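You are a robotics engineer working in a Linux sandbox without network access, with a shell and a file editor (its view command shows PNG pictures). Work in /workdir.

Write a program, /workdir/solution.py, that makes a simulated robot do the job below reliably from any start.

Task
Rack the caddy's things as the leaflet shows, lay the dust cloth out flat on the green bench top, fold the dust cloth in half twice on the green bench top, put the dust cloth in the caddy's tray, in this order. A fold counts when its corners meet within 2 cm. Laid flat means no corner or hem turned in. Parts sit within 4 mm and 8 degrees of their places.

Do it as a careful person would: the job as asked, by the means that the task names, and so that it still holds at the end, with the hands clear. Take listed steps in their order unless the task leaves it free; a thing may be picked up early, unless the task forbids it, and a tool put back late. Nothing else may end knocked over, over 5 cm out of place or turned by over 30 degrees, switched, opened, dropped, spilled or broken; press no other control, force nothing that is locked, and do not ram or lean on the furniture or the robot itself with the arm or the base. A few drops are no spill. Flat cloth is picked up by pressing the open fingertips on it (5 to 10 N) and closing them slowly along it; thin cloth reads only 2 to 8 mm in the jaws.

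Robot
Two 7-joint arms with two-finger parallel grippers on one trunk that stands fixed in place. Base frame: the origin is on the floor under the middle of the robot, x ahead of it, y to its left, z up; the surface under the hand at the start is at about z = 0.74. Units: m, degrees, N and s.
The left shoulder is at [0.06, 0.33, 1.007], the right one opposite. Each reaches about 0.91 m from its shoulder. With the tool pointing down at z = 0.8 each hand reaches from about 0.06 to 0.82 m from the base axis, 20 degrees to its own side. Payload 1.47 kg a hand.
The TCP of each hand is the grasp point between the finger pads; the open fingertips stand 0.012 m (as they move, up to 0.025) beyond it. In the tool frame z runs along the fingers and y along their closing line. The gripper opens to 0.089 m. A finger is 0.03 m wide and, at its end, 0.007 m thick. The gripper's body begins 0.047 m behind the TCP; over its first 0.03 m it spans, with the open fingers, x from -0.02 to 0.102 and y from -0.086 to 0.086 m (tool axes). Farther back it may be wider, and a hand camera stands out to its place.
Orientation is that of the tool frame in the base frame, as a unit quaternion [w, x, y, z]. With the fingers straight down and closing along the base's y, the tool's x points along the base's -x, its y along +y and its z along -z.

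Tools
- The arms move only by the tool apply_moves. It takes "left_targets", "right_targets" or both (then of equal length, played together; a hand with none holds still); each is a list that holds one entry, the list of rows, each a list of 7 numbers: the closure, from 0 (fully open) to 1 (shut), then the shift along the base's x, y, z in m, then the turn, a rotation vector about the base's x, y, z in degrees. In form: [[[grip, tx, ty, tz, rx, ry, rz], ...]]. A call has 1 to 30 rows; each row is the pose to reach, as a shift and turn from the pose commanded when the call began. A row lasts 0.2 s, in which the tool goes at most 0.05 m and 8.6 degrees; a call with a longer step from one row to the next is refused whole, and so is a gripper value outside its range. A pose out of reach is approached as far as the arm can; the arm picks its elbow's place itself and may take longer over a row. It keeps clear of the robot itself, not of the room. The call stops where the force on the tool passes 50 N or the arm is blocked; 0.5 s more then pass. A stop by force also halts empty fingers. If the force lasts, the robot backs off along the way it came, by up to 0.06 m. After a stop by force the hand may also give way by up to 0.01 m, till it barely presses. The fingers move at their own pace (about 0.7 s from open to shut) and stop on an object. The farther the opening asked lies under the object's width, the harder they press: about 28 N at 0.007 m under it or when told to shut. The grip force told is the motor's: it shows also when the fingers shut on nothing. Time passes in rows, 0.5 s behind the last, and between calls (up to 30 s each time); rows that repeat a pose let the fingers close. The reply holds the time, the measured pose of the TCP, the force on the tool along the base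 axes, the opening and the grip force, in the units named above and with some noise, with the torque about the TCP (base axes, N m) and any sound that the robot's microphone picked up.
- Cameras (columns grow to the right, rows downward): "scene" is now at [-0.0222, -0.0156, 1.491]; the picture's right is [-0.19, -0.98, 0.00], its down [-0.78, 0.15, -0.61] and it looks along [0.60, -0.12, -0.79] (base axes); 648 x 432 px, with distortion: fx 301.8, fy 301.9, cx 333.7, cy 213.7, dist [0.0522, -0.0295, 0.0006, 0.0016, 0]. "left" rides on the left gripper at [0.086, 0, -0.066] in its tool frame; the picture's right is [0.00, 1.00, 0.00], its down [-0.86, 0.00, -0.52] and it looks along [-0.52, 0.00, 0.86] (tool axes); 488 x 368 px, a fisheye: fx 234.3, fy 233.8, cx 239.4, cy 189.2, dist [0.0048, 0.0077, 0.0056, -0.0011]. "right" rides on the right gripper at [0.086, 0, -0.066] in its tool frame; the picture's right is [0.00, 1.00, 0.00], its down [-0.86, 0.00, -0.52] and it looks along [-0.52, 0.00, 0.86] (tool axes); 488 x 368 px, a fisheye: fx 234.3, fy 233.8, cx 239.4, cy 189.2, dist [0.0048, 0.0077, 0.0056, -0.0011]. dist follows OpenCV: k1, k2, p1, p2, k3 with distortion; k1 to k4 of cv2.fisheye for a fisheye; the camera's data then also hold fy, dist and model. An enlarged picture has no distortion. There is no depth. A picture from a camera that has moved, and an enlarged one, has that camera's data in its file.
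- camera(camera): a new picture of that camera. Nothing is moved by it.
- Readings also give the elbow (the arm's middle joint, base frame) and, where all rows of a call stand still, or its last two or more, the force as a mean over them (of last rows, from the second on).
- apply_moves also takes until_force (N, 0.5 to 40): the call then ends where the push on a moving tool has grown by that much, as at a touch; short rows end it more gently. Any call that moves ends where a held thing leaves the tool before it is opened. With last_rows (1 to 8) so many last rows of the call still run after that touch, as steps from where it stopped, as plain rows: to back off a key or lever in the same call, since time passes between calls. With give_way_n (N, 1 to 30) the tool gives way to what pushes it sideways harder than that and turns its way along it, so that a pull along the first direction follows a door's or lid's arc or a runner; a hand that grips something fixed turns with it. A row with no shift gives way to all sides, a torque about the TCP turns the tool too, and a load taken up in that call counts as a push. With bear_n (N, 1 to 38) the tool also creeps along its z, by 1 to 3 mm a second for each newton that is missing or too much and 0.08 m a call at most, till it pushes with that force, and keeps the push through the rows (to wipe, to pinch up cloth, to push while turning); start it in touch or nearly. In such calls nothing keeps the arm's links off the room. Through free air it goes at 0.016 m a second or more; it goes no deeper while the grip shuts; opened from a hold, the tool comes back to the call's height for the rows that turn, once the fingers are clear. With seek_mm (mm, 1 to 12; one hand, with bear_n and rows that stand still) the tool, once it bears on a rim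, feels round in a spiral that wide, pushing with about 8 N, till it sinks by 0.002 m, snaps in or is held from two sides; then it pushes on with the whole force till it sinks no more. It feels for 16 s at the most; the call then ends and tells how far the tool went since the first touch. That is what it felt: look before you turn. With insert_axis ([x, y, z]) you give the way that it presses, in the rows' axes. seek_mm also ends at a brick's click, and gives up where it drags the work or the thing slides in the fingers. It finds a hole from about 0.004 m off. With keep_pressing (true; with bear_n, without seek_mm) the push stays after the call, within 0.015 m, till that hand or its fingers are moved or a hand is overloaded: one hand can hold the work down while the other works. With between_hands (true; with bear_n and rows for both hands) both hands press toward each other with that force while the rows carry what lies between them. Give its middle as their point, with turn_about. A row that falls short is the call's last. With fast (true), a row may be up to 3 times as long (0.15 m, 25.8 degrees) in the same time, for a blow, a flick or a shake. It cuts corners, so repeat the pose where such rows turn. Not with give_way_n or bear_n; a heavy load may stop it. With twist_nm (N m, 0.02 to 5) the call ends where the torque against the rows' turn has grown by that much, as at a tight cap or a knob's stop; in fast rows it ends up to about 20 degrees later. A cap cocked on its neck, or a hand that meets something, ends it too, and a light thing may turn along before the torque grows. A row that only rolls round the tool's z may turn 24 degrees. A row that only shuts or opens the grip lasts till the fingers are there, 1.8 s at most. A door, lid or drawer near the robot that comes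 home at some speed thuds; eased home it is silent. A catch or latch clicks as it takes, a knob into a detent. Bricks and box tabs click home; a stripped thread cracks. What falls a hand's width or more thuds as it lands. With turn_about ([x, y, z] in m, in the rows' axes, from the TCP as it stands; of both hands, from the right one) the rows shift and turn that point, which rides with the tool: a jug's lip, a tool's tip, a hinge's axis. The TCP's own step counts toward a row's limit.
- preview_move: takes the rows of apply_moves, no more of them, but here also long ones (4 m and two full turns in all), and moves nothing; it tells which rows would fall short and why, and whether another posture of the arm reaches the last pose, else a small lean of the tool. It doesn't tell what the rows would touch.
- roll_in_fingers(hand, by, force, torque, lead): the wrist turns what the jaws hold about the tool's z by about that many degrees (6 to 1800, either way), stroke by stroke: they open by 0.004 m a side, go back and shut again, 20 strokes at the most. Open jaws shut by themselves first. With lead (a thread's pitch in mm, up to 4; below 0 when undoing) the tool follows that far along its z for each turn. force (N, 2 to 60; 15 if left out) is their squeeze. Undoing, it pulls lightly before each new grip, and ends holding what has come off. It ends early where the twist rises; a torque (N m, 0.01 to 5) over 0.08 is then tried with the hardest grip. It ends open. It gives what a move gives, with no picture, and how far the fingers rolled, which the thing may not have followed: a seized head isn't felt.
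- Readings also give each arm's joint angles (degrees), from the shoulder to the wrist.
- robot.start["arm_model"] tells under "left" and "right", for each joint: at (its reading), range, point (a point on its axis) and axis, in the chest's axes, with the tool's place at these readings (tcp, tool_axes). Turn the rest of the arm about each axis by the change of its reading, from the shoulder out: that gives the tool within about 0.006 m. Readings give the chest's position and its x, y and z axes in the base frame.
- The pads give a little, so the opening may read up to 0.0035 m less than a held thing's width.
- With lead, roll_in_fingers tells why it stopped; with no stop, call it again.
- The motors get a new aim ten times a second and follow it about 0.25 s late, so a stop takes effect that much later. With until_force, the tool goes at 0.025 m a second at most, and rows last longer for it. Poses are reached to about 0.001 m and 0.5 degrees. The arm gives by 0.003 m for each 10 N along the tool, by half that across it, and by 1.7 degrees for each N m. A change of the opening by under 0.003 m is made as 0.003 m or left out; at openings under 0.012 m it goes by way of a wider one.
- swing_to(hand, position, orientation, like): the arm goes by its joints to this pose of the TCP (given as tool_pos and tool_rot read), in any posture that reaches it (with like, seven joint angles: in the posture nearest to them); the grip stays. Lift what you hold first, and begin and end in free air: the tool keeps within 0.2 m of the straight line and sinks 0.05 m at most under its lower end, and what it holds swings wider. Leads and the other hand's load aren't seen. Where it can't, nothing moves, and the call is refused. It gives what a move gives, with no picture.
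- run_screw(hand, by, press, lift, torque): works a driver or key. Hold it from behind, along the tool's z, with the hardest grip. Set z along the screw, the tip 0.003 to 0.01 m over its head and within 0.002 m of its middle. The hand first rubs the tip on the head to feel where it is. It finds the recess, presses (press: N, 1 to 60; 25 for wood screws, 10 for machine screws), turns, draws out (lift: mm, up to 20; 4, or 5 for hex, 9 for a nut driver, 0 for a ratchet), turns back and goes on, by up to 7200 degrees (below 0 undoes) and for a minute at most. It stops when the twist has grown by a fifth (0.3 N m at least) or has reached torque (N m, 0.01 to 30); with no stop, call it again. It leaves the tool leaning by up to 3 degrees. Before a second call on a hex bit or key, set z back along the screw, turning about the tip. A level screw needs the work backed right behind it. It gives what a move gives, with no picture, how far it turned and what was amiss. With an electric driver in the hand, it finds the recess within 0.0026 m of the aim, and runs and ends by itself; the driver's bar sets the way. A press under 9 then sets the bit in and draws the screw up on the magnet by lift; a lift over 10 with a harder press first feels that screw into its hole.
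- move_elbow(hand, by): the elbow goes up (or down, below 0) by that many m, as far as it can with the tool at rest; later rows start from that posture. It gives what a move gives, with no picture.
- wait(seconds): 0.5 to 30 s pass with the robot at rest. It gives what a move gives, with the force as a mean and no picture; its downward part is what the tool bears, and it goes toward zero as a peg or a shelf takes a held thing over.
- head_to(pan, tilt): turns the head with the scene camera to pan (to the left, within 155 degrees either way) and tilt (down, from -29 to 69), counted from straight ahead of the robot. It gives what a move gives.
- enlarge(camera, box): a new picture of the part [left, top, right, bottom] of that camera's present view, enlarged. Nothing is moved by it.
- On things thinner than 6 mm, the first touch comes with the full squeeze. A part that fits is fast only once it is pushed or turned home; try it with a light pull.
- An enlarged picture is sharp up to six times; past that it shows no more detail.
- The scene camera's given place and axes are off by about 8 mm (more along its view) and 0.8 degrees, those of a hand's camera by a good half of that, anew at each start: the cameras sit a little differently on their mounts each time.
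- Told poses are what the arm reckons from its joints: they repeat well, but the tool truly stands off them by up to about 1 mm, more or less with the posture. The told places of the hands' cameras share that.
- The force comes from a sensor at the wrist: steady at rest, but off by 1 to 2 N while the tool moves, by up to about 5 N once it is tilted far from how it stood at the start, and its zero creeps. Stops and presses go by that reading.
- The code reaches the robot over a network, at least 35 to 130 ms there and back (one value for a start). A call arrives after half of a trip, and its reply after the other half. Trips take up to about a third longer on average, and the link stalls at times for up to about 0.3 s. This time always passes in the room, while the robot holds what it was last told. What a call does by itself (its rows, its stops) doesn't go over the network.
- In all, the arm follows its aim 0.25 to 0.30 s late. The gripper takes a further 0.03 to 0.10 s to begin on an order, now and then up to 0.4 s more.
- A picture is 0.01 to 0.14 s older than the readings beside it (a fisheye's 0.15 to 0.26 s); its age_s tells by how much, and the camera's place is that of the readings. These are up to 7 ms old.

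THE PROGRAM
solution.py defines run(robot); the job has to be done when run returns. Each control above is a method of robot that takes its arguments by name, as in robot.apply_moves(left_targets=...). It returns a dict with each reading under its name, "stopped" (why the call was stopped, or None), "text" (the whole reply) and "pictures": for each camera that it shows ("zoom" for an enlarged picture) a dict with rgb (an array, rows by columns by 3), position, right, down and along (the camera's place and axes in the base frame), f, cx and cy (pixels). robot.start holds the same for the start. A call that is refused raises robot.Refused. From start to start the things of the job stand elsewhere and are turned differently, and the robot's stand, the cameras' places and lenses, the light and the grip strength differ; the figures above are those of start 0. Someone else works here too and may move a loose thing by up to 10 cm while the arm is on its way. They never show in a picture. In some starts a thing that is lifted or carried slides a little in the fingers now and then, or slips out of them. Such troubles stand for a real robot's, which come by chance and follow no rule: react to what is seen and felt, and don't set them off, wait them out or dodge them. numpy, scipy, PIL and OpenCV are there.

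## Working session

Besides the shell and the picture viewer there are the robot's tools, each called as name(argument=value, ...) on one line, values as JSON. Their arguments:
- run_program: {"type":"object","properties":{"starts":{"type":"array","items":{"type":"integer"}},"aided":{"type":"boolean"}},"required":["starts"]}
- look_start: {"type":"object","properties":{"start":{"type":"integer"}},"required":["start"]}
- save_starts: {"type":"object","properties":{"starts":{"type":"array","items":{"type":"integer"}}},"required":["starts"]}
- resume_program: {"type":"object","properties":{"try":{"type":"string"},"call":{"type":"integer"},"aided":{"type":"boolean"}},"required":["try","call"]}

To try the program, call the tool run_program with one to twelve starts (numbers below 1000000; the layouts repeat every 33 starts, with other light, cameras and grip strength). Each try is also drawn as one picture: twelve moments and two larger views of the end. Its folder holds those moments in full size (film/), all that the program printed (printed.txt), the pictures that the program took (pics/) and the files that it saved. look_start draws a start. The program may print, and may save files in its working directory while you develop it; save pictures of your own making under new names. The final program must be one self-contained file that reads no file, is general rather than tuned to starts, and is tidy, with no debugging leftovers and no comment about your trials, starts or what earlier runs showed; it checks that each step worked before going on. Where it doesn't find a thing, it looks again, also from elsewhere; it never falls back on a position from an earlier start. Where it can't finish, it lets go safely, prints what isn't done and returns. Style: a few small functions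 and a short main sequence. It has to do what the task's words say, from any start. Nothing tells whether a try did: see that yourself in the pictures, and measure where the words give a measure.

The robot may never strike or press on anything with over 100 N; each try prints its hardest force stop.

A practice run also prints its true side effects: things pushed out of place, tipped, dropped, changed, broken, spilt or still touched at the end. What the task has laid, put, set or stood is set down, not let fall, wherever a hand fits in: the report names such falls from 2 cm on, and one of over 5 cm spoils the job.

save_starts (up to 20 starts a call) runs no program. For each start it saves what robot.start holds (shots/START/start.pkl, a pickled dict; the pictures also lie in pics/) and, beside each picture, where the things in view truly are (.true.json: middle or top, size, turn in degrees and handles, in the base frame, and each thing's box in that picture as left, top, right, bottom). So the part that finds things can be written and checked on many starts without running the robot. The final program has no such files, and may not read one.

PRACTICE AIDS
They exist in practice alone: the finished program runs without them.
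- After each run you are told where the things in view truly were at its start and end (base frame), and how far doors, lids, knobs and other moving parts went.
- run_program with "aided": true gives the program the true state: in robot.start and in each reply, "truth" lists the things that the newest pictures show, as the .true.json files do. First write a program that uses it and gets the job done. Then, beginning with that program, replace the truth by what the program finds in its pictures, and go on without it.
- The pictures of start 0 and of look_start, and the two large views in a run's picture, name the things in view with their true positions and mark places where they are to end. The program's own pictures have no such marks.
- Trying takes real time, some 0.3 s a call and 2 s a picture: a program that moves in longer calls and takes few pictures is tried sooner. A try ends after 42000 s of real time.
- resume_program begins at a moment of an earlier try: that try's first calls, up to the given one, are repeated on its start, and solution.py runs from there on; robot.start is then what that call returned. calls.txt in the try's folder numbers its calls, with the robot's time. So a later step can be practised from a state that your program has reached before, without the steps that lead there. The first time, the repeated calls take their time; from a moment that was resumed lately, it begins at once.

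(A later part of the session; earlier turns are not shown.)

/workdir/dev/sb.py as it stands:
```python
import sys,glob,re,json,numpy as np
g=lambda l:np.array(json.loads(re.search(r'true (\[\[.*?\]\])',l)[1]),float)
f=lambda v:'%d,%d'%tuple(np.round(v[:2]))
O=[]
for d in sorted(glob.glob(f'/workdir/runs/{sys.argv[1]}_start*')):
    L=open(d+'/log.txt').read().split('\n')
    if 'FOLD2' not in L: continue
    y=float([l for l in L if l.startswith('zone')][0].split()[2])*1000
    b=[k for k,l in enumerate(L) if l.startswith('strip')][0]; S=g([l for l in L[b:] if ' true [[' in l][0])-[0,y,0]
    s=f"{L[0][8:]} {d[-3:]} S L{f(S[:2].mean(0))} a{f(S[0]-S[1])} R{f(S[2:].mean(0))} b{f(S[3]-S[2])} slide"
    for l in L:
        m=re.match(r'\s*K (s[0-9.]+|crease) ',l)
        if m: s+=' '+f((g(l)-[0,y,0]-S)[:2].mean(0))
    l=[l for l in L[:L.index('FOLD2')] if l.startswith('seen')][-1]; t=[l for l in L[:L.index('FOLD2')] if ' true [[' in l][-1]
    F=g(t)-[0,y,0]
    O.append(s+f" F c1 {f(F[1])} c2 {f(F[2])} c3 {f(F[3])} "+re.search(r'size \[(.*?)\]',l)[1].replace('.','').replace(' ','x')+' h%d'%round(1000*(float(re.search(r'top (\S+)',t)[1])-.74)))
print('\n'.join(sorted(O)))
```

```bash
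cd /workdir; cat dev/src/e_sight.py dev/src/f_cloth.py dev/src/g_job.py
```

```text
# --------------------------------------------------------- seeing the cloth

CLOTH = 0.34  # its side
CLOTH_COLOUR = (170, 102, 32)
AWAY, LEFT = np.eye(2)
NEAR, FAR = -1, 1


class Outline:
    """The cloth's outline on the plane z: its area, its corners and the rectangle of its sides.

    Wood and floor in the shade are nearly as orange, so the window (centre, half, yaw) should leave them out,
    unless the cloth is evenly lit and darkest, a share of the brightest red, tells them apart.
    """

    def __init__(self, view, centre, half, z, yaw=0.0, darkest=0.0):
        points = placed(grid(0, half, 0.001), np.r_[centre, yaw])
        rgb = cv2.GaussianBlur(view.plan(points, z), (0, 0), 1.0)
        mask = (likeness(rgb, CLOTH_COLOUR, 0.42) > 0.5) & (rgb[..., 0] >= darkest * np.percentile(rgb[..., 0], 90))
        mask = cv2.morphologyEx(mask.astype(np.uint8), cv2.MORPH_OPEN, np.ones((5, 5)))
        mask = cv2.morphologyEx(mask, cv2.MORPH_CLOSE, np.ones((15, 15)))
        contours, _ = cv2.findContours(mask, cv2.RETR_EXTERNAL, cv2.CHAIN_APPROX_NONE)
        contour = max(contours, key=cv2.contourArea, default=None)
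        self.area = 0 if contour is None else cv2.contourArea(contour) * 1e-6
        if self.area < 0.1 * min(CLOTH ** 2, mask.size * 1e-6):
            raise Failed("the cloth was not found")
        self.rim = points[contour[:, 0, 1], contour[:, 0, 0]]
        middle, _, angle = cv2.minAreaRect(np.float32(1000 * self.rim))
        box = np.r_[np.array(middle) / 1000, wrap(angle, 0, 90)]
        local = turned(self.rim - box[:2], -box[2])
        central = abs(local) < 0.7 * local.max(axis=0)
        sides = np.array([[np.median(local[central[:, 1 - k] & (sign * local[:, k] > 0), k]) for k in (0, 1)]
                          for sign in (-1, 1)])
        self.centre, self.yaw, self.size = placed(sides.mean(axis=0), box), box[2], sides[1] - sides[0]

    def point(self, away, left):
        return placed((away, left), np.r_[self.centre, self.yaw])

    def corner(self, end, side):
        return self.rim[np.argmax(self.rim @ turned((end, 1.3 * side), self.yaw))]

    def square_corner(self, guess):
        """Where the two hems cross that run along the axes of this frame from near its origin."""
        local = turned(self.rim - guess[:2], -guess[2])
        hems = [local[(abs(local[:, k]) < 0.018) & (abs(abs(local[:, 1 - k]) - 0.028) < 0.008), k] for k in (0, 1)]
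        return placed([np.median(hem) if hem.size else 0 for hem in hems], guess)

    def near_side(self, y):
        return np.median([self.rim[abs(self.rim[:, 1] - y - step) < 0.002, 0].min() for step in (-0.01, 0, 0.01)])

    def dent(self):
        """How far the worst corner or hem falls short of the spread cloth's."""
        local = abs(turned(self.rim - self.centre, -self.yaw))
        corners = [distance(self.rim, self.point(end * CLOTH / 2, side * CLOTH / 2)).min()
                   for end in (NEAR, FAR) for side in SIDE.values()]
        return max(CLOTH / 2 - local.max(axis=1).min(), *corners, *(CLOTH - self.size))


def upper_corner(view, corner, yaw):
    """Where the upper layer ends beside this left corner of the lower one, on which it casts a shadow."""
    frame = np.r_[corner, yaw]
    points = grid((0.02, -0.007), (0.01, 0.006), 0.0005)
    red = view.plan(placed(points, frame), BENCH_Z + 0.003)[..., 0].mean(axis=1)
    return placed((0, points[2 + np.argmax(red[:-4] - red[4:]), 0, 1]), frame)


def bench_edge(view, y):
    """Where the bench's green top begins."""
    points = grid((0.45, y), (0.27, 0.2), 0.001)
    rgb = view.plan(points, BENCH_Z)
    green = np.percentile(rgb @ [-1, 2, -1] / (rgb.sum(axis=2) + 1), 60, axis=0) > 0.09
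    first = np.flatnonzero(np.convolve(green, np.ones(20), "valid") == 20)
    if not first.size:
        raise Failed("the bench was not found")
    return points[0, first[0], 0] + 0.006


def nearest_obstacle(view, zone):
    """The nearest point where the bare bench ends behind the zone."""
    points = grid((zone.edge + 0.35, zone.y), (0.1, CLOTH / 2 + 0.015), 0.002)
    covered = likeness(cv2.GaussianBlur(view.plan(points, BENCH_Z), (0, 0), 1.0), BENCH_COLOUR, 0.19) < 0.5
    covered = cv2.erode(covered.astype(np.uint8), np.ones((13, 3), np.uint8), anchor=(0, 6))
    covered[:, -1] = 1
    row = covered.argmax(axis=1).argmin()
    return points[row, covered[row].argmax()]


# -------------------------------------------------------- handling the cloth

HEM_GRIP = 0.024  # how much of a hem the fingers take when it juts over the bench's edge
INSET = 0.03  # from the folded cloth's corners to the hold on its hems
PINCH = 0.05  # how much cloth the fingers gather for the first fold
FLAP = 0.021  # from a pinch's middle to the hem beside it
ELBOW_OUT = {"left": [35, 50, 30, 100, -85, 55, -147],  # postures in which a hand can lean far over at the edge
             "right": [-10, 40, 60, 140, -118, 66, 52]}
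VIEW_BOX = [60, 40, 420, 280]


class Zone(NamedTuple):
    """The free part of the bench: its near edge and its middle."""
    edge: float
    y: float


def finger_end(width):
    """How far the fingers stand beyond the TCP at this opening."""
    return np.interp(width, [0, 0.035, 0.05, 0.07, OPEN], [TIP, TIP, 0.0228, 0.0184, 0.012])


def with_width(pose, width, still):
    """The pose at another opening, with the finger on the side still staying where it is."""
    _, closing, fingers = pose.rotation.as_matrix().T
    shift = (closing * np.sign(closing[:2] @ still) * (pose.width - width) / 2
             + fingers * (finger_end(pose.width) - finger_end(width)))
    return pose.moved(shift[:2], shift[2]).but(width=width)


def poses(rig, hands=SIDE):
    return {hand: rig.pose(hand) for hand in hands}


def follow(rig, pairs, **options):
    rig.move({hand: [pair[hand] for pair in pairs] for hand in SIDE}, **options)


def check_cloth_held(rig, hands):
    if any(map(rig.empty, hands)):
        raise Failed("the cloth is not in the fingers")


def withdraw(rig):
    """Takes both hands up and apart."""
    rig.move({hand: in_reach(hand, pose.moved(0.03 * SIDE[hand] * LEFT).but(z=max(pose.z, 0.87)))
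              for hand, pose in poses(rig).items()})
    rig.swing("left", Pose(0.4, 0.45, 1.0, 0))
    rig.swing("right", Pose(0.45, -0.2, 1.02, 0))
    rig.move({hand: pose.but(width=OPEN) for hand, pose in poses(rig).items()})


def set_down(rig):
    """Lowers whatever the hands hold till it touches, and lets it go."""
    loaded = poses(rig, [hand for hand in SIDE if rig.presses(hand) and not rig.empty(hand)])
    if loaded:
        rig.move({hand: in_reach(hand, pose.but(z=min(pose.z, BENCH_Z + 0.012))) for hand, pose in loaded.items()},
                 until_force=3)
    for hand in SIDE:
        rig.let_go(hand, min(rig.gap(hand) + 0.015, OPEN), HOVER_Z)


def look_down(rig, xy, yaw=0.0, hand="right"):
    pose = Pose(*xy - 0.045 * unit(yaw), 1.045, yaw, *12 * unit(yaw))
    too_far = distance(pose.xy, SHOULDER[hand][:2]) - 0.82
    rig.move({hand: in_reach(hand, pose.moved(-max(too_far, 0) * unit(yaw)), unit(yaw))}, rest=1)
    return rig.view(hand, VIEW_BOX)


def find_heap(rig, edge):
    return Outline(rig.view("scene"), (edge + 0.26, 0.2), (0.25, 0.45), 0.76)


def see_cloth(rig, zone):
    withdraw(rig)
    middle = np.array([zone.edge + CLOTH / 2, zone.y])
    return Outline(look_down(rig, middle), middle, CLOTH / 2 + 0.04, BENCH_Z + 0.002)


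def see_corner(rig, strip, side, turn):
    """Looks at the strip's corner on this side from close by, with the left hand turned so; gives it and the view."""
    guess, yaw = np.r_[placed((0, side * CLOTH / 2), strip), strip[2]], strip[2] + turn
    lean = 20 * (side < 0)  # away from the right hand
    up, back = 0.14 * unit(lean)
    spot = placed((-back, 0), guess) - CAMERA_OFFSET * unit(yaw)
    rig.move({"left": Pose(*spot, BENCH_Z + up, yaw, *lean * unit(strip[2]))}, rest=1)
    view = rig.view("left")
    return Outline(view, guess[:2], 0.045, BENCH_Z + 0.002, strip[2], darkest=0.55).square_corner(guess), view


def see_strip(rig, strip):
    """Measures the frame of the middle of the hems. The camera's error cancels between looks turned both ways."""
    rig.move({"left": in_reach("left", rig.pose("left").moved(0.03 * LEFT, 0.06))})
    (left, _), (right, _), (again, view) = (see_corner(rig, strip, *way) for way in ((1, -90), (-1, -90), (1, 90)))
    if Outline(view, placed((0.09, 0.12), strip), (0.13, 0.09), BENCH_Z + 0.004, strip[2]).size[0] > CLOTH / 2 + 0.02:
        raise Failed("the hems of the first fold do not meet")
    return np.r_[(right + upper_corner(view, again, strip[2])) / 2, heading(left - right) - 90]


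def see_packet(rig, zone):
    """Looks at the cloth after its second fold."""
    middle = np.array([zone.edge + 0.05, zone.y + CLOTH / 4])
    packet = Outline(look_down(rig, middle), middle, 0.2, BENCH_Z + 0.005)
    if packet.size.max() > CLOTH / 2 + 0.02:
        raise Failed("the hems of the second fold do not meet")
    return packet


def pressing(hand, xy, z, yaw, width, lean=0):
    """A pose with both fingertips on the plane z, turned from yaw no more than reaching it takes."""
    for turn in range(0, 40, 4):
        way = unit(wrap(yaw + SIDE[hand] * turn, bearing(hand, xy), 180))
        pose = in_reach(hand, Pose(*xy, z, yaw + SIDE[hand] * turn, *lean * way, width), way, headroom=0.06)
        tilt = np.hypot(pose.lean_x, pose.lean_y)
        if tilt < 47 and reaches(hand, pose.moved(up=0.06)):
            return pose.moved(up=0.015 * np.sin(np.radians(tilt)))
    raise Failed("the cloth is out of reach")


def touch_down(rig, holds, gap):
    rig.move({hand: [in_reach(hand, hold.but(z=0.88)), hold.moved(up=0.04), hold.moved(up=gap)]
              for hand, hold in holds.items()})
    for hand, hold in holds.items():
        if not rig.move({hand: hold.moved(up=-0.012)}, step=0.005, until_force=3):
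            raise Failed("the fingers felt nothing under them")


def pinch(rig, holds, gap):
    """Pinches the cloth up with these hands, wider and harder with one that missed it."""
    for force in (8, 9, 10):
        touch_down(rig, holds, gap)
        rig.move(poses(rig, holds), rest=3, bear_n=force)
        rig.move({hand: [pose.but(width=pose.width / 2), pose.but(width=0)]
                  for hand, pose in poses(rig, holds).items()}, rest=4, bear_n=force)
        rig.move({hand: pose.moved(up=0.03) for hand, pose in poses(rig, holds).items()}, step=0.015)
        holds = {hand: hold.but(width=hold.width + 0.008) for hand, hold in holds.items() if rig.empty(hand)}
        if not holds:
            return
    raise Failed("the cloth could not be pinched up")


def push_back_leaflet(rig, zone):
    """Nudges the leaflet's stand back where it leaves the cloth no room."""
    for _ in range(3):
        foot = nearest_obstacle(look_down(rig, np.array([zone.edge + CLOTH / 2, zone.y])), zone)
        if foot[0] > zone.edge + CLOTH + 0.017:
            return
        start = in_reach("right", Pose(*foot - 0.035 * AWAY, BENCH_Z + 0.008, 90, 30, 0, 0), AWAY, 0.06)
        end = in_reach("right", start.but(x=zone.edge + CLOTH + 0.01), AWAY)
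        rig.move({"right": [start.moved(-0.04 * AWAY, 0.1), start]})
        rig.move({"right": end}, until_force=15)
        rig.move({"right": start.moved(-0.04 * AWAY, 0.1)})


def pinch_corners(rig, xy):
    """Pinches up the two near corners of the cloth that lies about xy."""
    heap = Outline(look_down(rig, xy, bearing("right", xy)), xy, 0.25, 0.75)
    holds = {}
    for hand, inset, lean in (("left", 0.01, 0), ("right", 0.02, 30)):
        spot = heap.corner(NEAR, SIDE[hand]) + turned((0.029, -SIDE[hand] * inset), heap.yaw)
        holds[hand] = pressing(hand, spot, 0.7465, heap.yaw + 92, 0.045, lean)
    for hand in ("right", "left"):
        rig.swing(hand, in_reach(hand, holds[hand].but(z=0.9)))
    pinch(rig, holds, gap=0.03)


def hang_and_lay(rig, zone):
    """Hangs the cloth taut from its held corners and lays it toward the robot.

    The hands open beyond the bench's edge, where the pinched hem can spring out.
    """
    start = poses(rig)
    span = start["left"].xy - start["right"].xy
    middle, half, askew = start["right"].xy + span / 2, distance(span, 0) / 2 - 0.004, wrap(heading(span) - 90)

    def pair(xy, z, half, askew=0.0):
        arm = half * unit(90 + askew)
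        return {hand: in_reach(hand, Pose(*xy + SIDE[hand] * arm, z, 90 * round(pose.yaw / 90) + askew, width=0))
                for hand, pose in start.items()}

    free = np.array([0.52, zone.y + 0.01])  # the right hand holds farther from its side than the left one
    rig.move({hand: in_reach(hand, pose.but(z=0.93)) for hand, pose in start.items()}, step=0.035)
    follow(rig, [pair(0.7 * middle + 0.3 * free, 1.09, half, 0.6 * askew), pair(free, 1.1, half)], step=0.04)
    check_cloth_held(rig, SIDE)
    follow(rig, [pair(free, 1.1, CLOTH / 2)], step=0.005, until_force=2)
    half = distance(rig.pose("left").xy, rig.pose("right").xy) / 2 - 0.003
    way = [pair(np.array([zone.edge + x, free[1]]), z, half)
           for x, z in ((0.3, 1.06), (0.25, 1.005), (0.02, 0.775), (-0.03, 0.75))]
    follow(rig, way[:1], step=0.035, rest=1)
    follow(rig, way[1:], step=0.025)
    check_cloth_held(rig, SIDE)
    rig.move({hand: pose.but(width=0.05) for hand, pose in poses(rig).items()}, rest=1)
    rig.move({hand: pose.moved(-0.01 * AWAY, 0.06) for hand, pose in poses(rig).items()}, step=0.02)


def draw(rig, ends, shifts):
    """Presses a fingertip of each of these hands on the cloth and draws it along by its shift, to its end."""
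    touch_down(rig, {hand: end.moved(-shifts[hand]) for hand, end in ends.items()}, 0.015)
    rig.move(poses(rig, ends), rest=2, bear_n=5)
    rig.move({hand: pose.moved(shifts[hand]) for hand, pose in poses(rig, ends).items()}, step=0.008, bear_n=5)


def draw_in(rig, zone):
    """Draws the laid cloth by its far corners till it is all on the bench; gives its outline."""
    places, ends = {}, {}
    for hand, side in SIDE.items():
        places[hand] = np.array([zone.edge + CLOTH + 0.006, zone.y + side * (CLOTH / 2 - 0.002)])
        end = Pose(*places[hand] - (0.024, side * 0.028), BENCH_Z + 0.004, -90 * side, 10, 0, 0)
        ends[hand] = in_reach(hand, end, AWAY, 0.06)
    for drawn in range(3):
        outline = see_cloth(rig, zone)
        shifts = {hand: places[hand] - outline.corner(FAR, side) for hand, side in SIDE.items()}
        if drawn == 2 or distance(list(shifts.values()), 0).max() < 0.012:
            return outline
        draw(rig, ends, shifts)


def spread_cloth(rig, zone):
    """Lays the cloth out flat; gives its outline."""
    for _ in range(3):
        with suppress(Failed):
            pinch_corners(rig, find_heap(rig, zone.edge).centre)
            hang_and_lay(rig, zone)
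            outline = draw_in(rig, zone)
            if outline.dent() < 0.016:
                return outline
        set_down(rig)
        withdraw(rig)
        rig.park("left")
    raise Failed("the cloth would not lie flat")


def pinch_middle(rig, outline):
    """Pinches the spread cloth up at both ends of its middle line."""
    middles = {hand: (outline.corner(NEAR, side) + outline.corner(FAR, side)) / 2 - 0.003 * AWAY
               for hand, side in SIDE.items()}
    way = heading(middles["left"] - middles["right"])
    holds = {hand: pressing(hand, middles[hand] - side * FLAP * unit(way), BENCH_Z + 0.002, way + 90 * side + 90, PINCH)
             for hand, side in SIDE.items()}
    pinch(rig, holds, gap=0.012)


def fold_once(rig, zone):
    """Lifts the cloth by its middle line and lays it away from the robot, the right corners jutting over the edge.

    The right hand keeps hold of the crease. Gives the frame of the middle of the hems.
    """
    start, hang, askew = poses(rig), (CLOTH - PINCH) / 2, -7
    half = distance(start["left"].xy, start["right"].xy) / 2

    def pair(x, z, yaw):
        middle = (zone.edge + x - 0.007, zone.y, yaw)
        return {hand: in_reach(hand, Pose(*placed((0, side * half), middle), BENCH_Z + z, yaw - 90 * side, width=0))
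                for hand, side in SIDE.items()}

    rig.move({hand: in_reach(hand, pose.but(z=BENCH_Z + hang + 0.025)) for hand, pose in start.items()}, step=0.02)
    rig.move(pair(-0.025, hang + 0.02, 0), step=0.025, rest=1)
    follow(rig, [pair(-0.022, hang - 0.03, 0), pair(0.03, hang - 0.045, 0),
                 pair(hang - 0.045, 0.04, askew), pair(hang, 0.012, askew)], step=0.02)
    check_cloth_held(rig, SIDE)
    free_crease(rig, "left")
    return np.r_[placed((-hang - 0.003, 0), (zone.edge + hang - 0.007, zone.y, askew)), askew]


def free_crease(rig, hand):
    """Lets a pinched crease go and strokes it down."""
    rig.move({hand: rig.pose(hand).but(width=0.024)}, rest=1)
    pose = rig.pose(hand)
    stroke = ((0, 0.008), (0.03, 0.012), (0.03, 0.06))
    rig.move({hand: [in_reach(hand, pose.moved(x * AWAY, z)) for x, z in stroke]}, step=0.012)


def hem_hold(hand, zone, y):
    """A hold on hems at the bench's edge, as flat as the robot's table and its other arm let the wrist be."""
    other_arm = SHOULDER[hand][:2] * (1, -1)
    room = zone.edge - max(0.135, other_arm[0] + 0.034 + np.sqrt(max(0.125 ** 2 - (y - other_arm[1]) ** 2, 0)))
    lean = np.degrees(np.arcsin(np.clip(room / 0.27, 0.47, 0.77)))
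    return Pose(zone.edge - 0.004, y, BENCH_Z + np.interp(lean, (28, 50), (0.008, 0.002)), 90, lean, 0, 0)


def grip_hem(rig, hand, hold):
    """Comes up under the hems that jut over the edge and shuts on their faces."""
    wide = with_width(hold, 0.085, -AWAY)
    rig.swing(hand, wide.moved((-0.02, 0.03 * SIDE[hand]), 0.1), ELBOW_OUT[hand])
    under = ((-0.03, 0.07), (-0.03, -0.02), (-0.018, -0.042), (-0.002, -0.042))
    up = ((-0.002, -0.032), (-0.008, -0.022), (-0.009, -0.013), (-0.003, -0.007), (0, -0.002), (0, 0))
    rig.move({hand: [wide.moved(x * AWAY, z) for x, z in under]}, step=0.02)
    rig.move({hand: [wide.moved(x * AWAY, z) for x, z in up]}, step=0.005)
    rig.move({hand: [with_width(hold, width, -AWAY) for width in np.linspace(0.075, 0, 7)]}, rest=2)
    check_cloth_held(rig, [hand])


def free_hem(rig, hand, back):
    """Opens the upper finger and draws the lower one out from under the hems."""
    opened = with_width(rig.pose(hand), 0.03, back)
    rig.move({hand: opened}, rest=1)
    rig.move({hand: [opened.moved(x * back, z) for x, z in ((0.015, 0), (0.03, 0.02), (0.035, 0.06))]}, step=0.01)


def fold_again(rig, zone, strip):
    """Turns the right half of the strip over onto its left half, by its hems and its crease."""
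    strip = see_strip(rig, strip)
    way = strip[2]
    grip_hem(rig, "left", hem_hold("left", zone, placed((0, FLAP - CLOTH / 2), strip)[1]))
    near, far = rig.pose("left"), rig.pose("right").but(lean_x=0, lean_y=0)

    def mirrored(pose, spring):
        return (*placed(turned(pose.xy - strip[:2], -way) * (1, -1) + spring, strip), BENCH_Z)

    near_goal = Pose(*mirrored(near, (0, 0.001)), 270 + 2 * way, *min(near.lean_x, 38) * unit(2 * way), 0)
    far_goal = Pose(*mirrored(far, (-0.005, -0.006)), far.yaw - 180, width=0)

    def pair(share, turn, *heights):
        left, right = (between(a, b, share).but(z=BENCH_Z + z, yaw=between(a, b, turn).yaw)
                       for a, b, z in zip((near, far), (near_goal, far_goal), heights))
        slack = 0.012 * np.sin(np.pi * turn)  # the held hems stand across the strip while the hands turn
        return {"left": left, "right": in_reach("right", right.moved(-slack * unit(way)))}

    rise = ((0.02, 0.1, 0.025, 0.025), (0.1, 0.35, 0.065, 0.065), (0.25, 0.6, 0.11, 0.095), (0.5, 0.85, 0.13, 0.115))
    fall = ((0.6, 0.95, 0.126, 0.111), (0.75, 1, 0.108, 0.093), (0.9, 1, 0.072, 0.06), (0.97, 1, 0.048, 0.038),
            (1, 1, 0.034, 0.026), (1, 1, 0.016, 0.016))
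    for keys in (rise, fall):
        follow(rig, [pair(*key) for key in keys], step=0.02, roll=True)
    check_cloth_held(rig, SIDE)
    free_crease(rig, "right")
    free_hem(rig, "left", -unit(way))


def draw_to_edge(rig, zone):
    """Draws the folded cloth along till its corners jut over the edge; gives a hold on them."""
    for _ in range(3):
        packet = see_packet(rig, zone)
        hold = hem_hold("right", zone, packet.corner(NEAR, 1)[1] - INSET)
        jut = zone.edge - packet.near_side(hold.y)
        if jut > HEM_GRIP - 0.003:
            return hold
        end = in_reach("right", Pose(zone.edge + 0.022, hold.y - 0.015, BENCH_Z + 0.008, 90, 10, 0, 0), AWAY, 0.06)
        draw(rig, {"right": end}, {"right": (jut - HEM_GRIP - (hold.z - BENCH_Z)) * AWAY})
        rig.move({"right": rig.pose("right").moved(up=0.04)}, step=0.015)
    raise Failed("the folded cloth would not slide to the edge")


def lift_packet(rig, hold):
    """Takes the folded cloth by its four corners."""
    grip_hem(rig, "right", hold)
    hold = rig.pose("right")
    way = ((0.01, 0, 0.04, 50), (0.06, -0.03, 0.13, 35), (0.1, -0.06, 0.23, 20), (0.06, -0.06, 0.35, 15))
    rig.move({"right": [in_reach("right", hold.moved((x, y), z).but(lean_x=min(lean, hold.lean_x)))
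                        for x, y, z, lean in way]}, step=0.02)
    check_cloth_held(rig, ["right"])


def over_tray(caddy, x, y, z, lean):
    """A pose of the hand that holds the packet over the tray, with the rack not behind it."""
    ahead = bearing("right", caddy[:2])
    yaw = min(wrap(caddy[2] + np.array([0, 90, 180]), ahead), key=lambda yaw: abs(yaw - ahead + 25))
    xy = placed((x, y + CLOTH / 4 - INSET), np.r_[caddy[:2], yaw])
    return in_reach("right", Pose(*xy, TRAY_Z + z, yaw + 90, *lean * unit(yaw), 0))


def carry_packet(rig, survey):
    """Hangs the packet over the tray, following the caddy if that has been moved."""
    for _ in range(3):
        rig.move({"right": over_tray(survey.frame, 0.05, -0.06, 0.345, 15)}, step=0.025, rest=1)
        frame = fit_caddy(rig.view("right"), survey.frame)
        if frame is None or distance(frame[:2], survey.frame[:2]) < 0.01:
            return
        survey.follow(frame)


def lay_packet(rig, caddy):
    """Lays the hanging packet in the middle of the tray.

    One finger pins the packet to the tray while the other lets its corners fall back.
    """
    rig.move({"right": over_tray(caddy, 0.083, -0.065, 0.22, 15)}, step=0.025, rest=1)
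    way = ((0.083, -0.065, 0.175, 15), (0.053, -0.052, 0.15, 17), (0.003, -0.025, 0.1, 20),
           (-0.027, 0.002, 0.05, 20), (-0.042, 0.004, 0.028, 16), (-0.05, -0.004, 0.016, 12))
    rig.move({"right": [over_tray(caddy, *key) for key in way]}, step=0.015)
    end = over_tray(caddy, -0.05, -0.004, 0.004, 12)
    rig.move({"right": end}, step=0.004, until_force=2)
    check_cloth_held(rig, ["right"])
    back = unit(end.yaw + 90)
    opening = [with_width(rig.pose("right"), width, -back) for width in np.linspace(0.012, 0.034, 5)]
    rig.move({"right": opening}, rest=2)
    away = ((0.004, 0.015), (0.012, 0.06), (0.012, 0.16))
    rig.move({"right": [in_reach("right", opening[-1].moved(x * back, z)) for x, z in away]}, step=0.01)


# ------------------------------------------------------------------ the job

def clear_zone(rig, survey, edge):
    """Makes room for the spread cloth between its heap and the caddy; gives that zone and the new survey."""
    caddy_limit = placed(CADDY_CORNERS, survey.frame)[:, 1].max() + CLOTH / 2 + 0.05
    y = min(find_heap(rig, edge).rim[:, 1].min() - CLOTH / 2 - 0.045, np.clip(caddy_limit, -0.05, 0))
    survey = slide_caddy(rig, survey, survey.frame - (0, max(caddy_limit - y, 0), 0))
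    zone = Zone(bench_edge(look_down(rig, np.array([edge + 0.15, y])), y), y)
    push_back_leaflet(rig, zone)
    return zone, survey


def fold_twice(rig, zone, outline):
    """Folds the spread cloth; gives the outline of the packet."""
    pinch_middle(rig, outline)
    fold_again(rig, zone, fold_once(rig, zone))
    withdraw(rig)
    return see_packet(rig, zone)


def stow_packet(rig, zone, survey):
    """Lays the folded cloth in the caddy's tray; gives the survey made before."""
    survey = survey_caddy(rig, survey.frame, survey.racked)
    lift_packet(rig, draw_to_edge(rig, zone))
    carry_packet(rig, survey)
    lay_packet(rig, survey.frame)
    tray = survey.frame[:2]
    laid = Outline(look_down(rig, tray, bearing("right", tray)), tray, 0.105, TRAY_Z + 0.005, survey.frame[2])
    if laid.area < 0.15 * CLOTH ** 2:
        raise Failed("the cloth does not lie in the tray")
    return survey


def do_job(rig):
    """Does the steps one after another, pausing after each."""
    rig.park("left")
    rig.call("head_to", pan=0, tilt=50)
    survey = survey_caddy(rig, calibrate(rig, find_caddy(rig)))
    home, edge = survey.frame, bench_edge(rig.view("scene"), 0)
    survey = rack_things(rig, survey, edge)
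    yield
    zone, survey = clear_zone(rig, survey, edge)
    outline = spread_cloth(rig, zone)
    yield
    fold_twice(rig, zone, outline)
    yield
    survey = stow_packet(rig, zone, survey)
    yield
    slide_caddy(rig, survey, home)
    yield


def run(robot):
    rig = Rig(robot)
    to_do = ["rack the things", "lay the cloth flat", "fold it twice", "put it in the tray", "slide the caddy back"]
    try:
        for _ in do_job(rig):
            to_do.pop(0)
    except Exception as failure:
        print(f"Stopped, because {failure}. Not done: {', '.join(to_do)}.")
        with suppress(Failed):
            set_down(rig)
    for hand in SIDE:
        with suppress(Failed):
            rig.park(hand)
```

```bash
cd /workdir; cat dev/src/a_base.py; tail -22 runs/052_start1121/calls.txt | cut -c1-260
```

```text
"""Racks the paint caddy's things, then spreads, folds and stows the dust cloth.

Lengths are in metres and angles in degrees, in the base frame unless said otherwise.
"""
import re
from contextlib import suppress
from dataclasses import dataclass
from typing import NamedTuple

import cv2
import numpy as np
from scipy.ndimage import map_coordinates
from scipy.spatial.transform import Rotation

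BENCH_Z = 0.74
OPEN = 0.089
TIP = 0.0245  # from the TCP to the ends of the shut fingers
CAMERA_OFFSET = 0.086  # from the fingers to the hand's camera
SIDE = {"left": 1, "right": -1}
SHOULDER = {"left": np.array([0.06, 0.33, 1.007]), "right": np.array([0.06, -0.33, 1.007])}


class Failed(Exception):
    """A step did not work."""


# ------------------------------------------------------------------ geometry

def unit(angle):
    return np.array([np.cos(np.radians(angle)), np.sin(np.radians(angle))])


def heading(vector):
    return np.degrees(np.arctan2(vector[1], vector[0]))


def wrap(angle, about=0.0, period=360.0):
    return (angle - about + period / 2) % period - period / 2 + about


def distance(a, b):
    return np.linalg.norm(np.subtract(a, b), axis=-1)


def turned(points, angle):
    return np.asarray(points) @ np.array([unit(angle), unit(angle + 90)])


def placed(points, frame):
    """Points given in a frame (x, y, yaw), in the base frame."""
    return turned(points, frame[2]) + frame[:2]


class Pose(NamedTuple):
    """A hand: its fingertips, the side its camera is on, the way its fingers lean, its opening."""
    x: float
    y: float
    z: float
    yaw: float
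    lean_x: float = 0.0
    lean_y: float = 0.0
    width: float = OPEN

    @property
    def xy(self):
        return np.array(self[:2])

    @property
    def rotation(self):
        lean = Rotation.from_rotvec([self.lean_y, -self.lean_x, 0], degrees=True)
        return lean * Rotation.from_euler("xz", [180, self.yaw], degrees=True)

    @property
    def tcp(self):
        return self[:3] - self.rotation.apply([0, 0, TIP])

    def but(self, **changes):
        return self._replace(**changes)

    def moved(self, xy=(0, 0), up=0.0):
        return self.but(x=self.x + xy[0], y=self.y + xy[1], z=self.z + up)

    def leaning(self, lean):
        return self.but(lean_x=self.lean_x + lean[0], lean_y=self.lean_y + lean[1])


def between(start, end, share):
    return Pose(*np.add(start, share * np.subtract(end, start)))


def bearing(hand, xy):
    return heading(xy - SHOULDER[hand][:2])


def reaches(hand, pose):
    """Whether the arm can stretch or fold to this pose without winding up its wrist."""
    axis = pose.rotation.apply([0, 0, 1])
    wrist = pose.tcp - 0.247 * axis - SHOULDER[hand]
    stretch = np.hypot(wrist @ axis, np.linalg.norm(np.cross(wrist, axis)) - 0.076)
    return 0.18 < stretch < 0.635 and abs(wrap(pose.yaw - bearing(hand, pose.xy))) < 168


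def in_reach(hand, pose, way=None, headroom=0.0):
    """The pose, leaning outward or inward (or along way) no more than reaching it takes."""
    way = unit(bearing(hand, pose.xy)) if way is None else way
    leans = (pose.leaning(angle * way) for angle in sorted(range(-30, 60, 2), key=abs))
    return next((p for p in leans if reaches(hand, p.moved(up=headroom))), pose.leaning(45 * way))


# -------------------------------------------------------------------- robot

class Rig:
    """The robot, moved by absolute poses, with what is known about its cameras."""

    def __init__(self, robot):
        self.robot = robot
        self.readings = dict(robot.start)
        self.widths = dict.fromkeys(SIDE, OPEN)
        self.mounts = {camera: np.zeros(6) for camera in ("scene", *SIDE)}
        self.gains = {}

    def call(self, tool, **arguments):
        try:
            reply = getattr(self.robot, tool)(**arguments)
        except self.robot.Refused as refusal:
            raise Failed(f"{tool} was refused: {refusal}") from None
        self.readings.update(reply)
        return reply

    def pose(self, hand):
        rotation = Rotation.from_quat(np.roll(self.readings[hand + "_tool_rot"], -1))
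        fingers = rotation.apply([0, 0, 1])
        tip = self.readings[hand + "_tool_pos"] + TIP * fingers
        lean = unit(heading(fingers)) * np.degrees(np.arctan2(np.hypot(*fingers[:2]), -fingers[2]))
        upright = Rotation.from_rotvec([-lean[1], lean[0], 0], degrees=True) * rotation
        yaw = wrap(heading(upright.apply([1, 0, 0])), bearing(hand, tip[:2]))
        return Pose(*tip, yaw, *lean, self.widths[hand])

    def gap(self, hand):
        return self.readings[hand + "_gripper_width"]

    def presses(self, hand):
        return self.readings[hand + "_grip_force"] > 1.5

    def holds(self, hand, width):
        """Whether the jaws press on something about this wide."""
        return self.presses(hand) and 0.6 * width < self.gap(hand) < width + 0.003

    def empty(self, hand):
        """Whether the fingers have shut on nothing."""
        return self.gap(hand) < 0.0006

    def move(self, paths, step=0.044, turn=8.0, rest=0, roll=False, resumes=12, **options):
        """Leads each hand through its pose or list of poses. Tells whether until_force ended it.

        A hand never turns its camera toward its own shoulder, unless roll asks for the shortest turns.
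        """
        keys = np.stack([np.vstack([self.pose(hand), path]) for hand, path in paths.items()], axis=1)
        for k, hand in enumerate(paths):
            yaws = [wrap(key[3], bearing(hand, key[:2])) for key in keys[:, k]]
            keys[:, k, 3] = np.unwrap(yaws, period=360) if roll else yaws
        rows = []
        for a, b in zip(keys, keys[1:]):
            count = max(1, distance(a[:, :3], b[:, :3]).max() / step, distance(a[:, 3:6], b[:, 3:6]).max() / turn)
            rows += list(np.linspace(a, b, int(np.ceil(count)) + 1)[1:])
        rows += [keys[-1]] * rest
        origin = keys[0]
        while rows:
            count = next((n for n, row in enumerate(rows) if n == 30 or abs(row - origin)[:, 3].max() > 160), len(rows))
            stop = self._play(list(paths), origin, rows[:count], options) or ""
            if "left the tool" in stop and resumes:  # callers check their grip once the move is over
                left = np.array(rows[int(re.search(r"row (\d+)", stop)[1]) - 1:])
                return self.move(dict(zip(paths, left.swapaxes(0, 1))), step, turn, 0, roll, resumes - 1, **options)
            if "as much as was asked" in stop:
                return True
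            if stop:
                raise Failed(stop)
            origin, rows = rows[count - 1], rows[count:]
        return False

    def _play(self, hands, origin, rows, options):
        targets = {}
        for k, hand in enumerate(hands):
            start, poses = Pose(*origin[k]), [Pose(*row[k]) for row in rows]
            targets[hand + "_targets"] = [np.array([
                [np.clip(1 - p.width / OPEN, 0, 1), *(p.tcp - start.tcp),
                 *(p.rotation * start.rotation.inv()).as_rotvec(degrees=True)] for p in poses]).tolist()]
            self.widths[hand] = poses[-1].width
        return self.call("apply_moves", **targets, **options)["stopped"]

    def grip(self, hand, width):
        self.move({hand: self.pose(hand).but(width=width)})

    def let_go(self, hand, width, height):
        self.grip(hand, width)
        pose = self.pose(hand)
        self.move({hand: [pose.moved(up=0.03), in_reach(hand, pose.but(z=max(height, pose.z + 0.04)))]})

    def swing(self, hand, pose, like=None):
        """Goes to the pose by the joints; where the arm finds no way, from higher up and farther out."""
        way = bearing(hand, pose.xy)
        like = like or [-SIDE[hand] * way, 10, 0, 100, 0, 70, SIDE[hand] * wrap(pose.yaw - way)]
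        for _ in range(4):
            with suppress(Failed):
                return self.call("swing_to", hand=hand, position=pose.tcp.tolist(), like=[float(a) for a in like],
                                 orientation=np.roll(pose.rotation.as_quat(), 1).tolist())
            self.move({hand: in_reach(hand, self.pose(hand).moved((0, 0.03 * SIDE[hand]), 0.04))})
        raise Failed(f"the {hand} arm found no way")

    def park(self, hand):
        self.swing(hand, Pose(0.22, 0.68 * SIDE[hand], 1.06, 65 * SIDE[hand]))

    def view(self, camera, box=None):
        if box is None:
            picture = self.call("camera", camera=camera)["pictures"][camera]
        else:
            picture = self.call("enlarge", camera=camera, box=box)["pictures"]["zoom"]
        view = View(picture, self.mounts[camera])
        if camera not in self.gains:
            self.gains[camera] = BENCH_COLOUR / bench_colour(view)
        view.rgb *= self.gains[camera]
        return view
186 345.9 s apply_moves
187 348.1 s apply_moves
188 349.2 s apply_moves
189 351.0 s apply_moves
190 351.0 s camera
191 353.6 s apply_moves
192 353.7 s camera
193 358.3 s apply_moves
194 359.7 s apply_moves
195 359.8 s camera
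196 360.9 s apply_moves
197 362.0 s apply_moves
198 363.1 s apply_moves
199 364.2 s apply_moves
200 365.0 s apply_moves
201 365.8 s apply_moves
202 366.8 s apply_moves
203 367.8 s apply_moves
204 369.2 s apply_moves
205 372.5 s swing_to
206 374.9 s swing_to
207 375.0 s camera
```

```bash
cd /workdir; cat dev/m_052.py; dev/py sa.py 052 -v; dev/py sb.py 052
```

```text
STARTS=[1089+k for k in (0,2,4,7,10,12,14,16,19,22,27,32)]
K=STARTS.index(START) if START in STARTS else int(os.environ.get('K',0))
VARIANT='lmno'[K%4]
INSET=[0.03,0.022][K%2]; PRESS_AT=[0.045,0.027][K//2%2]
_dr=draw
def draw(rig,ends,shifts):
    if len(ends)==1: ends={'right':ends['right'].moved((0,INSET+0.015-PRESS_AT))}
    _dr(rig,ends,shifts)
def look(rig,tag):
    rig.call('enlarge',camera='scene',box=[100,100,548,400]); _corners(rig,'K '+tag)
_gh=grip_hem
def grip_hem(rig,hand,hold):
    _gh(rig,hand,hold)
    if hand=='right': look(rig,'grip2')
_cc=check_cloth_held
def check_cloth_held(rig,hands):
    who=sys._getframe(1).f_code.co_name
    if who=='fold_again': rig.view('left'); _corners(rig,'K s1')
    if who=='lay_packet': rig.view('right'); _tray(rig,'K laid')
    _cc(rig,hands)
no tray /workdir/runs/052_start1121
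052/1089 l F 2,10 -8,-1 0,-3 | P 2,10 -7,1 0,-2 | I 1,8 -8,3 0,0 =15 11
052/1099 l F 3,10 -7,-1 1,-1 | P 3,10 -6,0 1,-1 | I 1,8 -4,5 0,3 =15 8
052/1108 l F 2,8 -6,1 6,6 | P 2,9 -6,3 6,8 | I -3,10 -3,6 8,10 =13 13
052/1091 m F 1,8 -10,-3 0,0 | P 1,8 -9,-1 -1,0 | I -3,7 -6,0 3,-1 =16 13
052/1101 m F 5,10 -6,-3 6,0 | P 4,10 -6,-1 6,2 | I 0,13 -2,0 9,5 =19 13
052/1111 m F 4,10 2,0 7,2 | P 2,10 3,6 6,4 | I 0,11 3,9 7,5 =11 11
052/1093 n F 2,7 -7,-7 6,2 | P 2,7 -6,-4 6,4 | I -4,6 -3,-1 8,6 =17 12
052/1103 n F 1,10 -7,1 5,1 | P 2,10 -8,2 2,1 | I 4,7 -3,6 0,-1 =17 11
052/1116 n F -1,6 -8,-5 4,4 | P -1,7 -6,-4 5,7 | I -2,7 -1,-3 9,9 =15 16
052/1096 o F 3,10 -8,-13 0,-4 | P 2,10 -8,-11 -1,-3 | I 1,11 -6,-11 1,2 =26 24
052/1105 o F 2,9 -7,-10 4,-4 | P 2,9 -6,-9 4,-2 | I -2,11 -3,-5 7,1 =22 18
variant l 3 spread F 14.4 H 11.0
  F      y [ 9.3 -0.3  0.7] sd [0.9 0.9 3.9] x [ 2.3 -7.   2.3] sd [0.5 0.8 2.6]
  P      y [9.7 1.3 1.7] sd [0.5 1.2 4.5] x [ 2.3 -6.3  2.3] sd [0.5 0.5 2.6] dy [0.3 1.7 1. ] sd [0.5 0.5 0.8]
  grip2  y [8.7 4.  2.3] sd [1.2 0.8 4.8] x [ 1.  -4.3 -0.3] sd [2.8 0.5 1.7] dy [-1.   2.7  0.7] sd [0.8 0.5 0.5]
  laid   y [5.7 3.7 1.7] sd [2.5 0.5 3.9] x [-6.7 -0.3  1.7] sd [5.  0.5 1.2] dy [-3.  -0.3 -0.7] sd [1.4 0.5 0.9]
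  I      y [8.7 4.7 4.3] sd [0.9 1.2 4.2] x [-0.3 -5.   2.7] sd [1.9 2.2 3.8] dy [3.  1.  2.7] sd [3.3 1.4 0.5]
variant m 3 spread F 15.3 H 12.5
  F      y [ 9.3 -2.   0.7] sd [0.9 1.4 0.9] x [ 3.3 -4.7  4.3] sd [1.7 5.  3.1]
  P      y [9.3 1.3 2. ] sd [0.9 3.3 1.6] x [ 2.3 -4.   3.7] sd [1.2 5.1 3.3] dy [0.  3.3 1.3] sd [0.  1.9 0.9]
  grip2  y [10.   4.7  3.7] sd [1.4 4.6 3.4] x [ 3.3 -3.3  1. ] sd [1.7 4.1 3.6] dy [0.7 3.3 1.7] sd [0.5 1.7 1.9]
  laid   y [11.3  3.7  2.7] sd [0.5 5.2 3.4] x [0. 0. 2.] sd [0.  1.4 0.8] dy [ 1.3 -1.  -1. ] sd [1.2 0.8 0. ]
  I      y [10.3  3.   3. ] sd [2.5 4.2 2.8] x [-1.  -1.7  6.3] sd [1.4 3.7 2.5] dy [-1.  -0.7  0.3] sd [2.4 1.2 0.9]
variant n 3 spread F 16.5 H 13.2
  F      y [ 7.7 -3.7  2.3] sd [1.7 3.4 1.2] x [ 0.7 -7.3  5. ] sd [1.2 0.5 0.8]
  P      y [ 8. -2.  4.] sd [1.4 2.8 2.4] x [ 1.  -6.7  4.3] sd [1.4 0.9 1.7] dy [0.3 1.7 1.7] sd [0.5 0.9 1.2]
  grip2  y [8.  1.7 4.3] sd [1.6 4.6 3.1] x [ 2.3 -5.   2.7] sd [1.9 0.8 2.1] dy [0.  3.7 0.3] sd [0.8 2.1 1.2]
  laid   y [7.3 1.  4.3] sd [1.2 4.5 3.1] x [-1.7 -0.7  3.3] sd [2.5 0.9 1.7] dy [-0.7 -0.7  0. ] sd [1.7 0.5 0. ]
  I      y [6.7 0.7 4.7] sd [0.5 3.9 4.2] x [-0.7 -2.3  5.7] sd [3.4 0.9 4. ] dy [-0.7 -0.3  0.3] sd [1.7 0.9 1.2]
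variant o 2 spread F 24.3 H 20.9
  F      y [  9.5 -11.5  -4. ] sd [0.5 1.5 0. ] x [ 2.5 -7.5  2. ] sd [0.5 0.5 2. ]
  P      y [  9.5 -10.   -2.5] sd [0.5 1.  0.5] x [ 2.  -7.   1.5] sd [0.  1.  2.5] dy [0.  1.5 1.5] sd [0.  0.5 0.5]
  grip2  y [10.5 -7.  -0.5] sd [0.5 2.  1.5] x [ 3. -5.  0.] sd [1. 0. 2.] dy [1. 3. 2.] sd [0. 1. 1.]
  laid   y [11.5 -7.  -1. ] sd [1.5 2.  1. ] x [-0.5 -1.   1.5] sd [0.5 0.  0.5] dy [ 1.   0.  -0.5] sd [2.  0.  0.5]
  I      y [11.  -8.   1.5] sd [0.  3.  0.5] x [-0.5 -4.5  4. ] sd [1.5 1.5 3. ] dy [-0.5 -1.   2.5] sd [1.5 1.  1.5]
l 089 S L16,184 a2,10 R-20,-152 b3,4 slide 2,0 F c1 17,180 c2 9,179 c3 17,177 171x162 h27
l 099 S L15,189 a2,10 R-28,-147 b0,6 slide 2,1 F c1 14,185 c2 7,184 c3 15,184 169x163 h27
l 108 S L8,182 a2,8 R-26,-155 b6,2 slide 0,0 F c1 7,178 c2 1,179 c3 13,184 172x159 h32
m 091 S L10,185 a1,8 R-25,-151 b2,2 slide 1,1 F c1 9,182 c2 -1,179 c3 9,182 171x164 h27
m 101 S L13,186 a4,9 R-26,-150 b5,4 slide 0,-2 F c1 10,179 c2 4,176 c3 16,179 169x159 h32
m 111 S L16,187 a3,10 R-23,-149 b0,4 slide -2,-2 F c1 12,180 c2 14,180 c3 19,182 167x162 h29
n 093 S L16,186 a2,6 R-25,-150 b4,-1 slide 0,0 F c1 14,182 c2 7,175 c3 20,184 168x160 h32
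n 103 S L10,188 a1,10 R-30,-148 b3,4 slide 0,-2 F c1 6,181 c2 -1,182 c3 11,182 172x149 h27
n 116 S L10,184 a-1,5 R-26,-152 b5,-3 slide 1,0 F c1 11,182 c2 3,177 c3 15,186 170x158 h29
o 096 S L14,189 a3,10 R-24,-148 b-1,5 slide 7,4 F c1 15,188 c2 7,175 c3 15,184 169x157 h27
o 105 S L13,187 a2,10 R-24,-149 b2,2 slide 2,2 F c1 13,184 c2 6,174 c3 17,180 168x157 h28
```

```bash
cd /workdir; grep -c "swing_to was refused" runs/05[0-2]_start*/log.txt | grep -v ":0"; grep -H "^zone" runs/052_start*/log.txt | sed 's/runs.052_start//; s/.log.txt//' | tr '\n' ';'; echo; for d in runs/0[3-5]*_start*; do s=${d##*start}; if [ $((s%33)) = 32 ]; then echo $d $(grep -h "^zone" $d/log.txt 2>/dev/null) $(grep -c "refused" $d/log.txt 2>/dev/null); fi; done; cat dev/m_050.py; cat dev/build.sh; ls dev | tr '\n' ' '
```

```text
runs/052_start1121/log.txt:4
1089:zone 0.403 -0.131 true 0.401;1091:zone 0.401 -0.19 true 0.401;1093:zone 0.403 -0.079 true 0.401;1096:zone 0.353 -0.05 true 0.351;1099:zone 0.403 -0.05 true 0.401;1101:zone 0.401 -0.155 true 0.401;1103:zone 0.25 -0.05 true 0.251;1105:zone 0.403 -0.104 true 0.401;1108:zone 0.45 -0.0463 true 0.451;1111:zone 0.454 -0.072 true 0.451;1116:zone 0.351 -0.002 true 0.351;1121:zone 0.351 -0.137 true 0.351;
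runs/032_start230 zone 0.35 -0.131 true 0.351 0
runs/036_start461 zone 0.351 -0.133 true 0.351 0
runs/051_start1121 zone 0.351 -0.141 true 0.351 0
runs/052_start1121 zone 0.351 -0.137 true 0.351 4

VARIANT='f'
def look(rig,tag):
    rig.call('enlarge',camera='scene',box=[100,100,548,400]); _corners(rig,'K '+tag)
_gh=grip_hem
def grip_hem(rig,hand,hold):
    _gh(rig,hand,hold)
    if hand=='right': look(rig,'grip2')
_cc=check_cloth_held
def check_cloth_held(rig,hands):
    who=sys._getframe(1).f_code.co_name
    if who=='fold_again': rig.view('left'); _corners(rig,'K s1')
    if who=='lay_packet': rig.view('right'); _tray(rig,'K laid')
    _cc(rig,hands)
#!/bin/bash
# usage: build.sh MAIN.py  (dev build)
cd /workdir; cat dev/src/[a-y]_*.py dev/debug.py "$@" > solution.py; python3 -c "import ast;ast.parse(open('solution.py').read())"
br.py brief.py build.sh bundle.py cam.py cl0.py cl1.py cl2.py cl3.py cl4.py cu.py cz.py debug.py dr.py ed.py f_cloth_019.py f_cloth_020.py f_cloth_021.py f_cloth_023.py f_cloth_024.py f_cloth_025.py f_cloth_038.py f_cloth_045.py fake.py final_v1.py final_v3.py fz.py judge.py k.py k2.py kc.sh kcheck.py kin.py l.py l2.py last.sh lib0.py load.py logs.sh lost.py m_029.py m_034.py m_035.py m_036.py m_037.py m_044.py m_045.py m_048.py m_049.py m_050.py m_051.py m_052.py m_14.py m_all.py m_cloth.py m_drop.py m_kin.py m_r1.py m_r2.py m_rack.py m_sl.py m_turn.py maps.py multi.py mz.py nat.py old027 pc.py pf.py pk.py plans.py pv.py py res.py rg.py rl.py rp.py sa.py sb.py sc.py sheet.py show.py src st.py st2.py st3.py st4.py st5.py st6.py st7.py st8.py st9.py t1.py t2.py t3.py tc.py tu.py v.py x.sh zi.py 
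```

```bash
cd /workdir; cat dev/sa.py; sed -n 1,200p dev/hooks.py 2>/dev/null | head -150
```

```text
"""sa.py RUNS [-v]: y (and x) of c0,c2,c3 from c1 at each stage, and the changes between stages"""
import sys,glob,re,json,numpy as np
np.set_printoptions(suppress=True,precision=1,linewidth=200)
g=lambda l:np.array(json.loads(re.search(r'true (\[\[.*?\]\])',l)[1]),float)
sp=lambda C:max(np.linalg.norm(a-b) for a in C for b in C)
R=[]
for run in sys.argv[1].split(','):
  for d in sorted(glob.glob(f'/workdir/runs/{run}_start*')):
    L=open(d+'/log.txt').read().split('\n')
    if not any(l.startswith('INTRAY') for l in L): print('no tray',d); continue
    r=dict(s=run+'/'+d.split('start')[1],v=L[0][8:])
    last=lambda tag:g([l for l in L[:L.index(tag)] if ' true [[' in l][-1])
    r['F']=last('FOLD2'); r['P']=last('PUSHED')
    I=g([l for l in L if l.startswith('INTRAY')][0]); n=0
    rot=lambda C:np.c_[-C[:,1],C[:,0],C[:,2]]
    while not I[1,0]<0<I[1,1] and n<4: I=rot(I); n+=1
    r['I']=I
    for l in L:
      m=re.match(r'\s*K (\w+)|(HOME)',l)
      if m and 'true' in l:
        C=g(l); k=m[1] or 'H'
        if k in('laid','H'):
          for _ in range(n): C=rot(C)
        r[k]=C
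    R.append(r)
ST=['F','P','grip2','lifted','laid','I']
rel=lambda C:(C[[0,2,3]]-C[1])
if '-v' in sys.argv:
  for r in sorted(R,key=lambda r:r['v']): print(r['s'],r['v'],' | '.join(k+' '+' '.join('%d,%d'%tuple(p[:2]) for p in rel(r[k])) for k in ('F','P','I')),'=%.0f %.0f'%(sp(r['F']),sp(r['H'])))
for v in sorted({r['v'] for r in R}) if '-a' not in sys.argv else [None]:
  Q=[r for r in R if v in(None,r['v']) and ('-a' not in sys.argv or sp(r['F'])<26)]
  print('variant',v,len(Q),'spread F %.1f H %.1f'%tuple(np.mean([[sp(r['F']),sp(r['H'])] for r in Q],0)))
  prev=None
  for k in ST:
    q=[r for r in Q if k in r]
    if not q: continue
    A=np.array([rel(r[k]) for r in q]); s=f'  {k:6} y {A[...,1].mean(0)} sd {A[...,1].std(0)} x {A[...,0].mean(0)} sd {A[...,0].std(0)}'
    if prev:
      D=np.array([rel(r[k])-rel(r[prev]) for r in q if prev in r]); s+=f' dy {D[...,1].mean(0)} sd {D[...,1].std(0)}'
    print(s); prev=k
```

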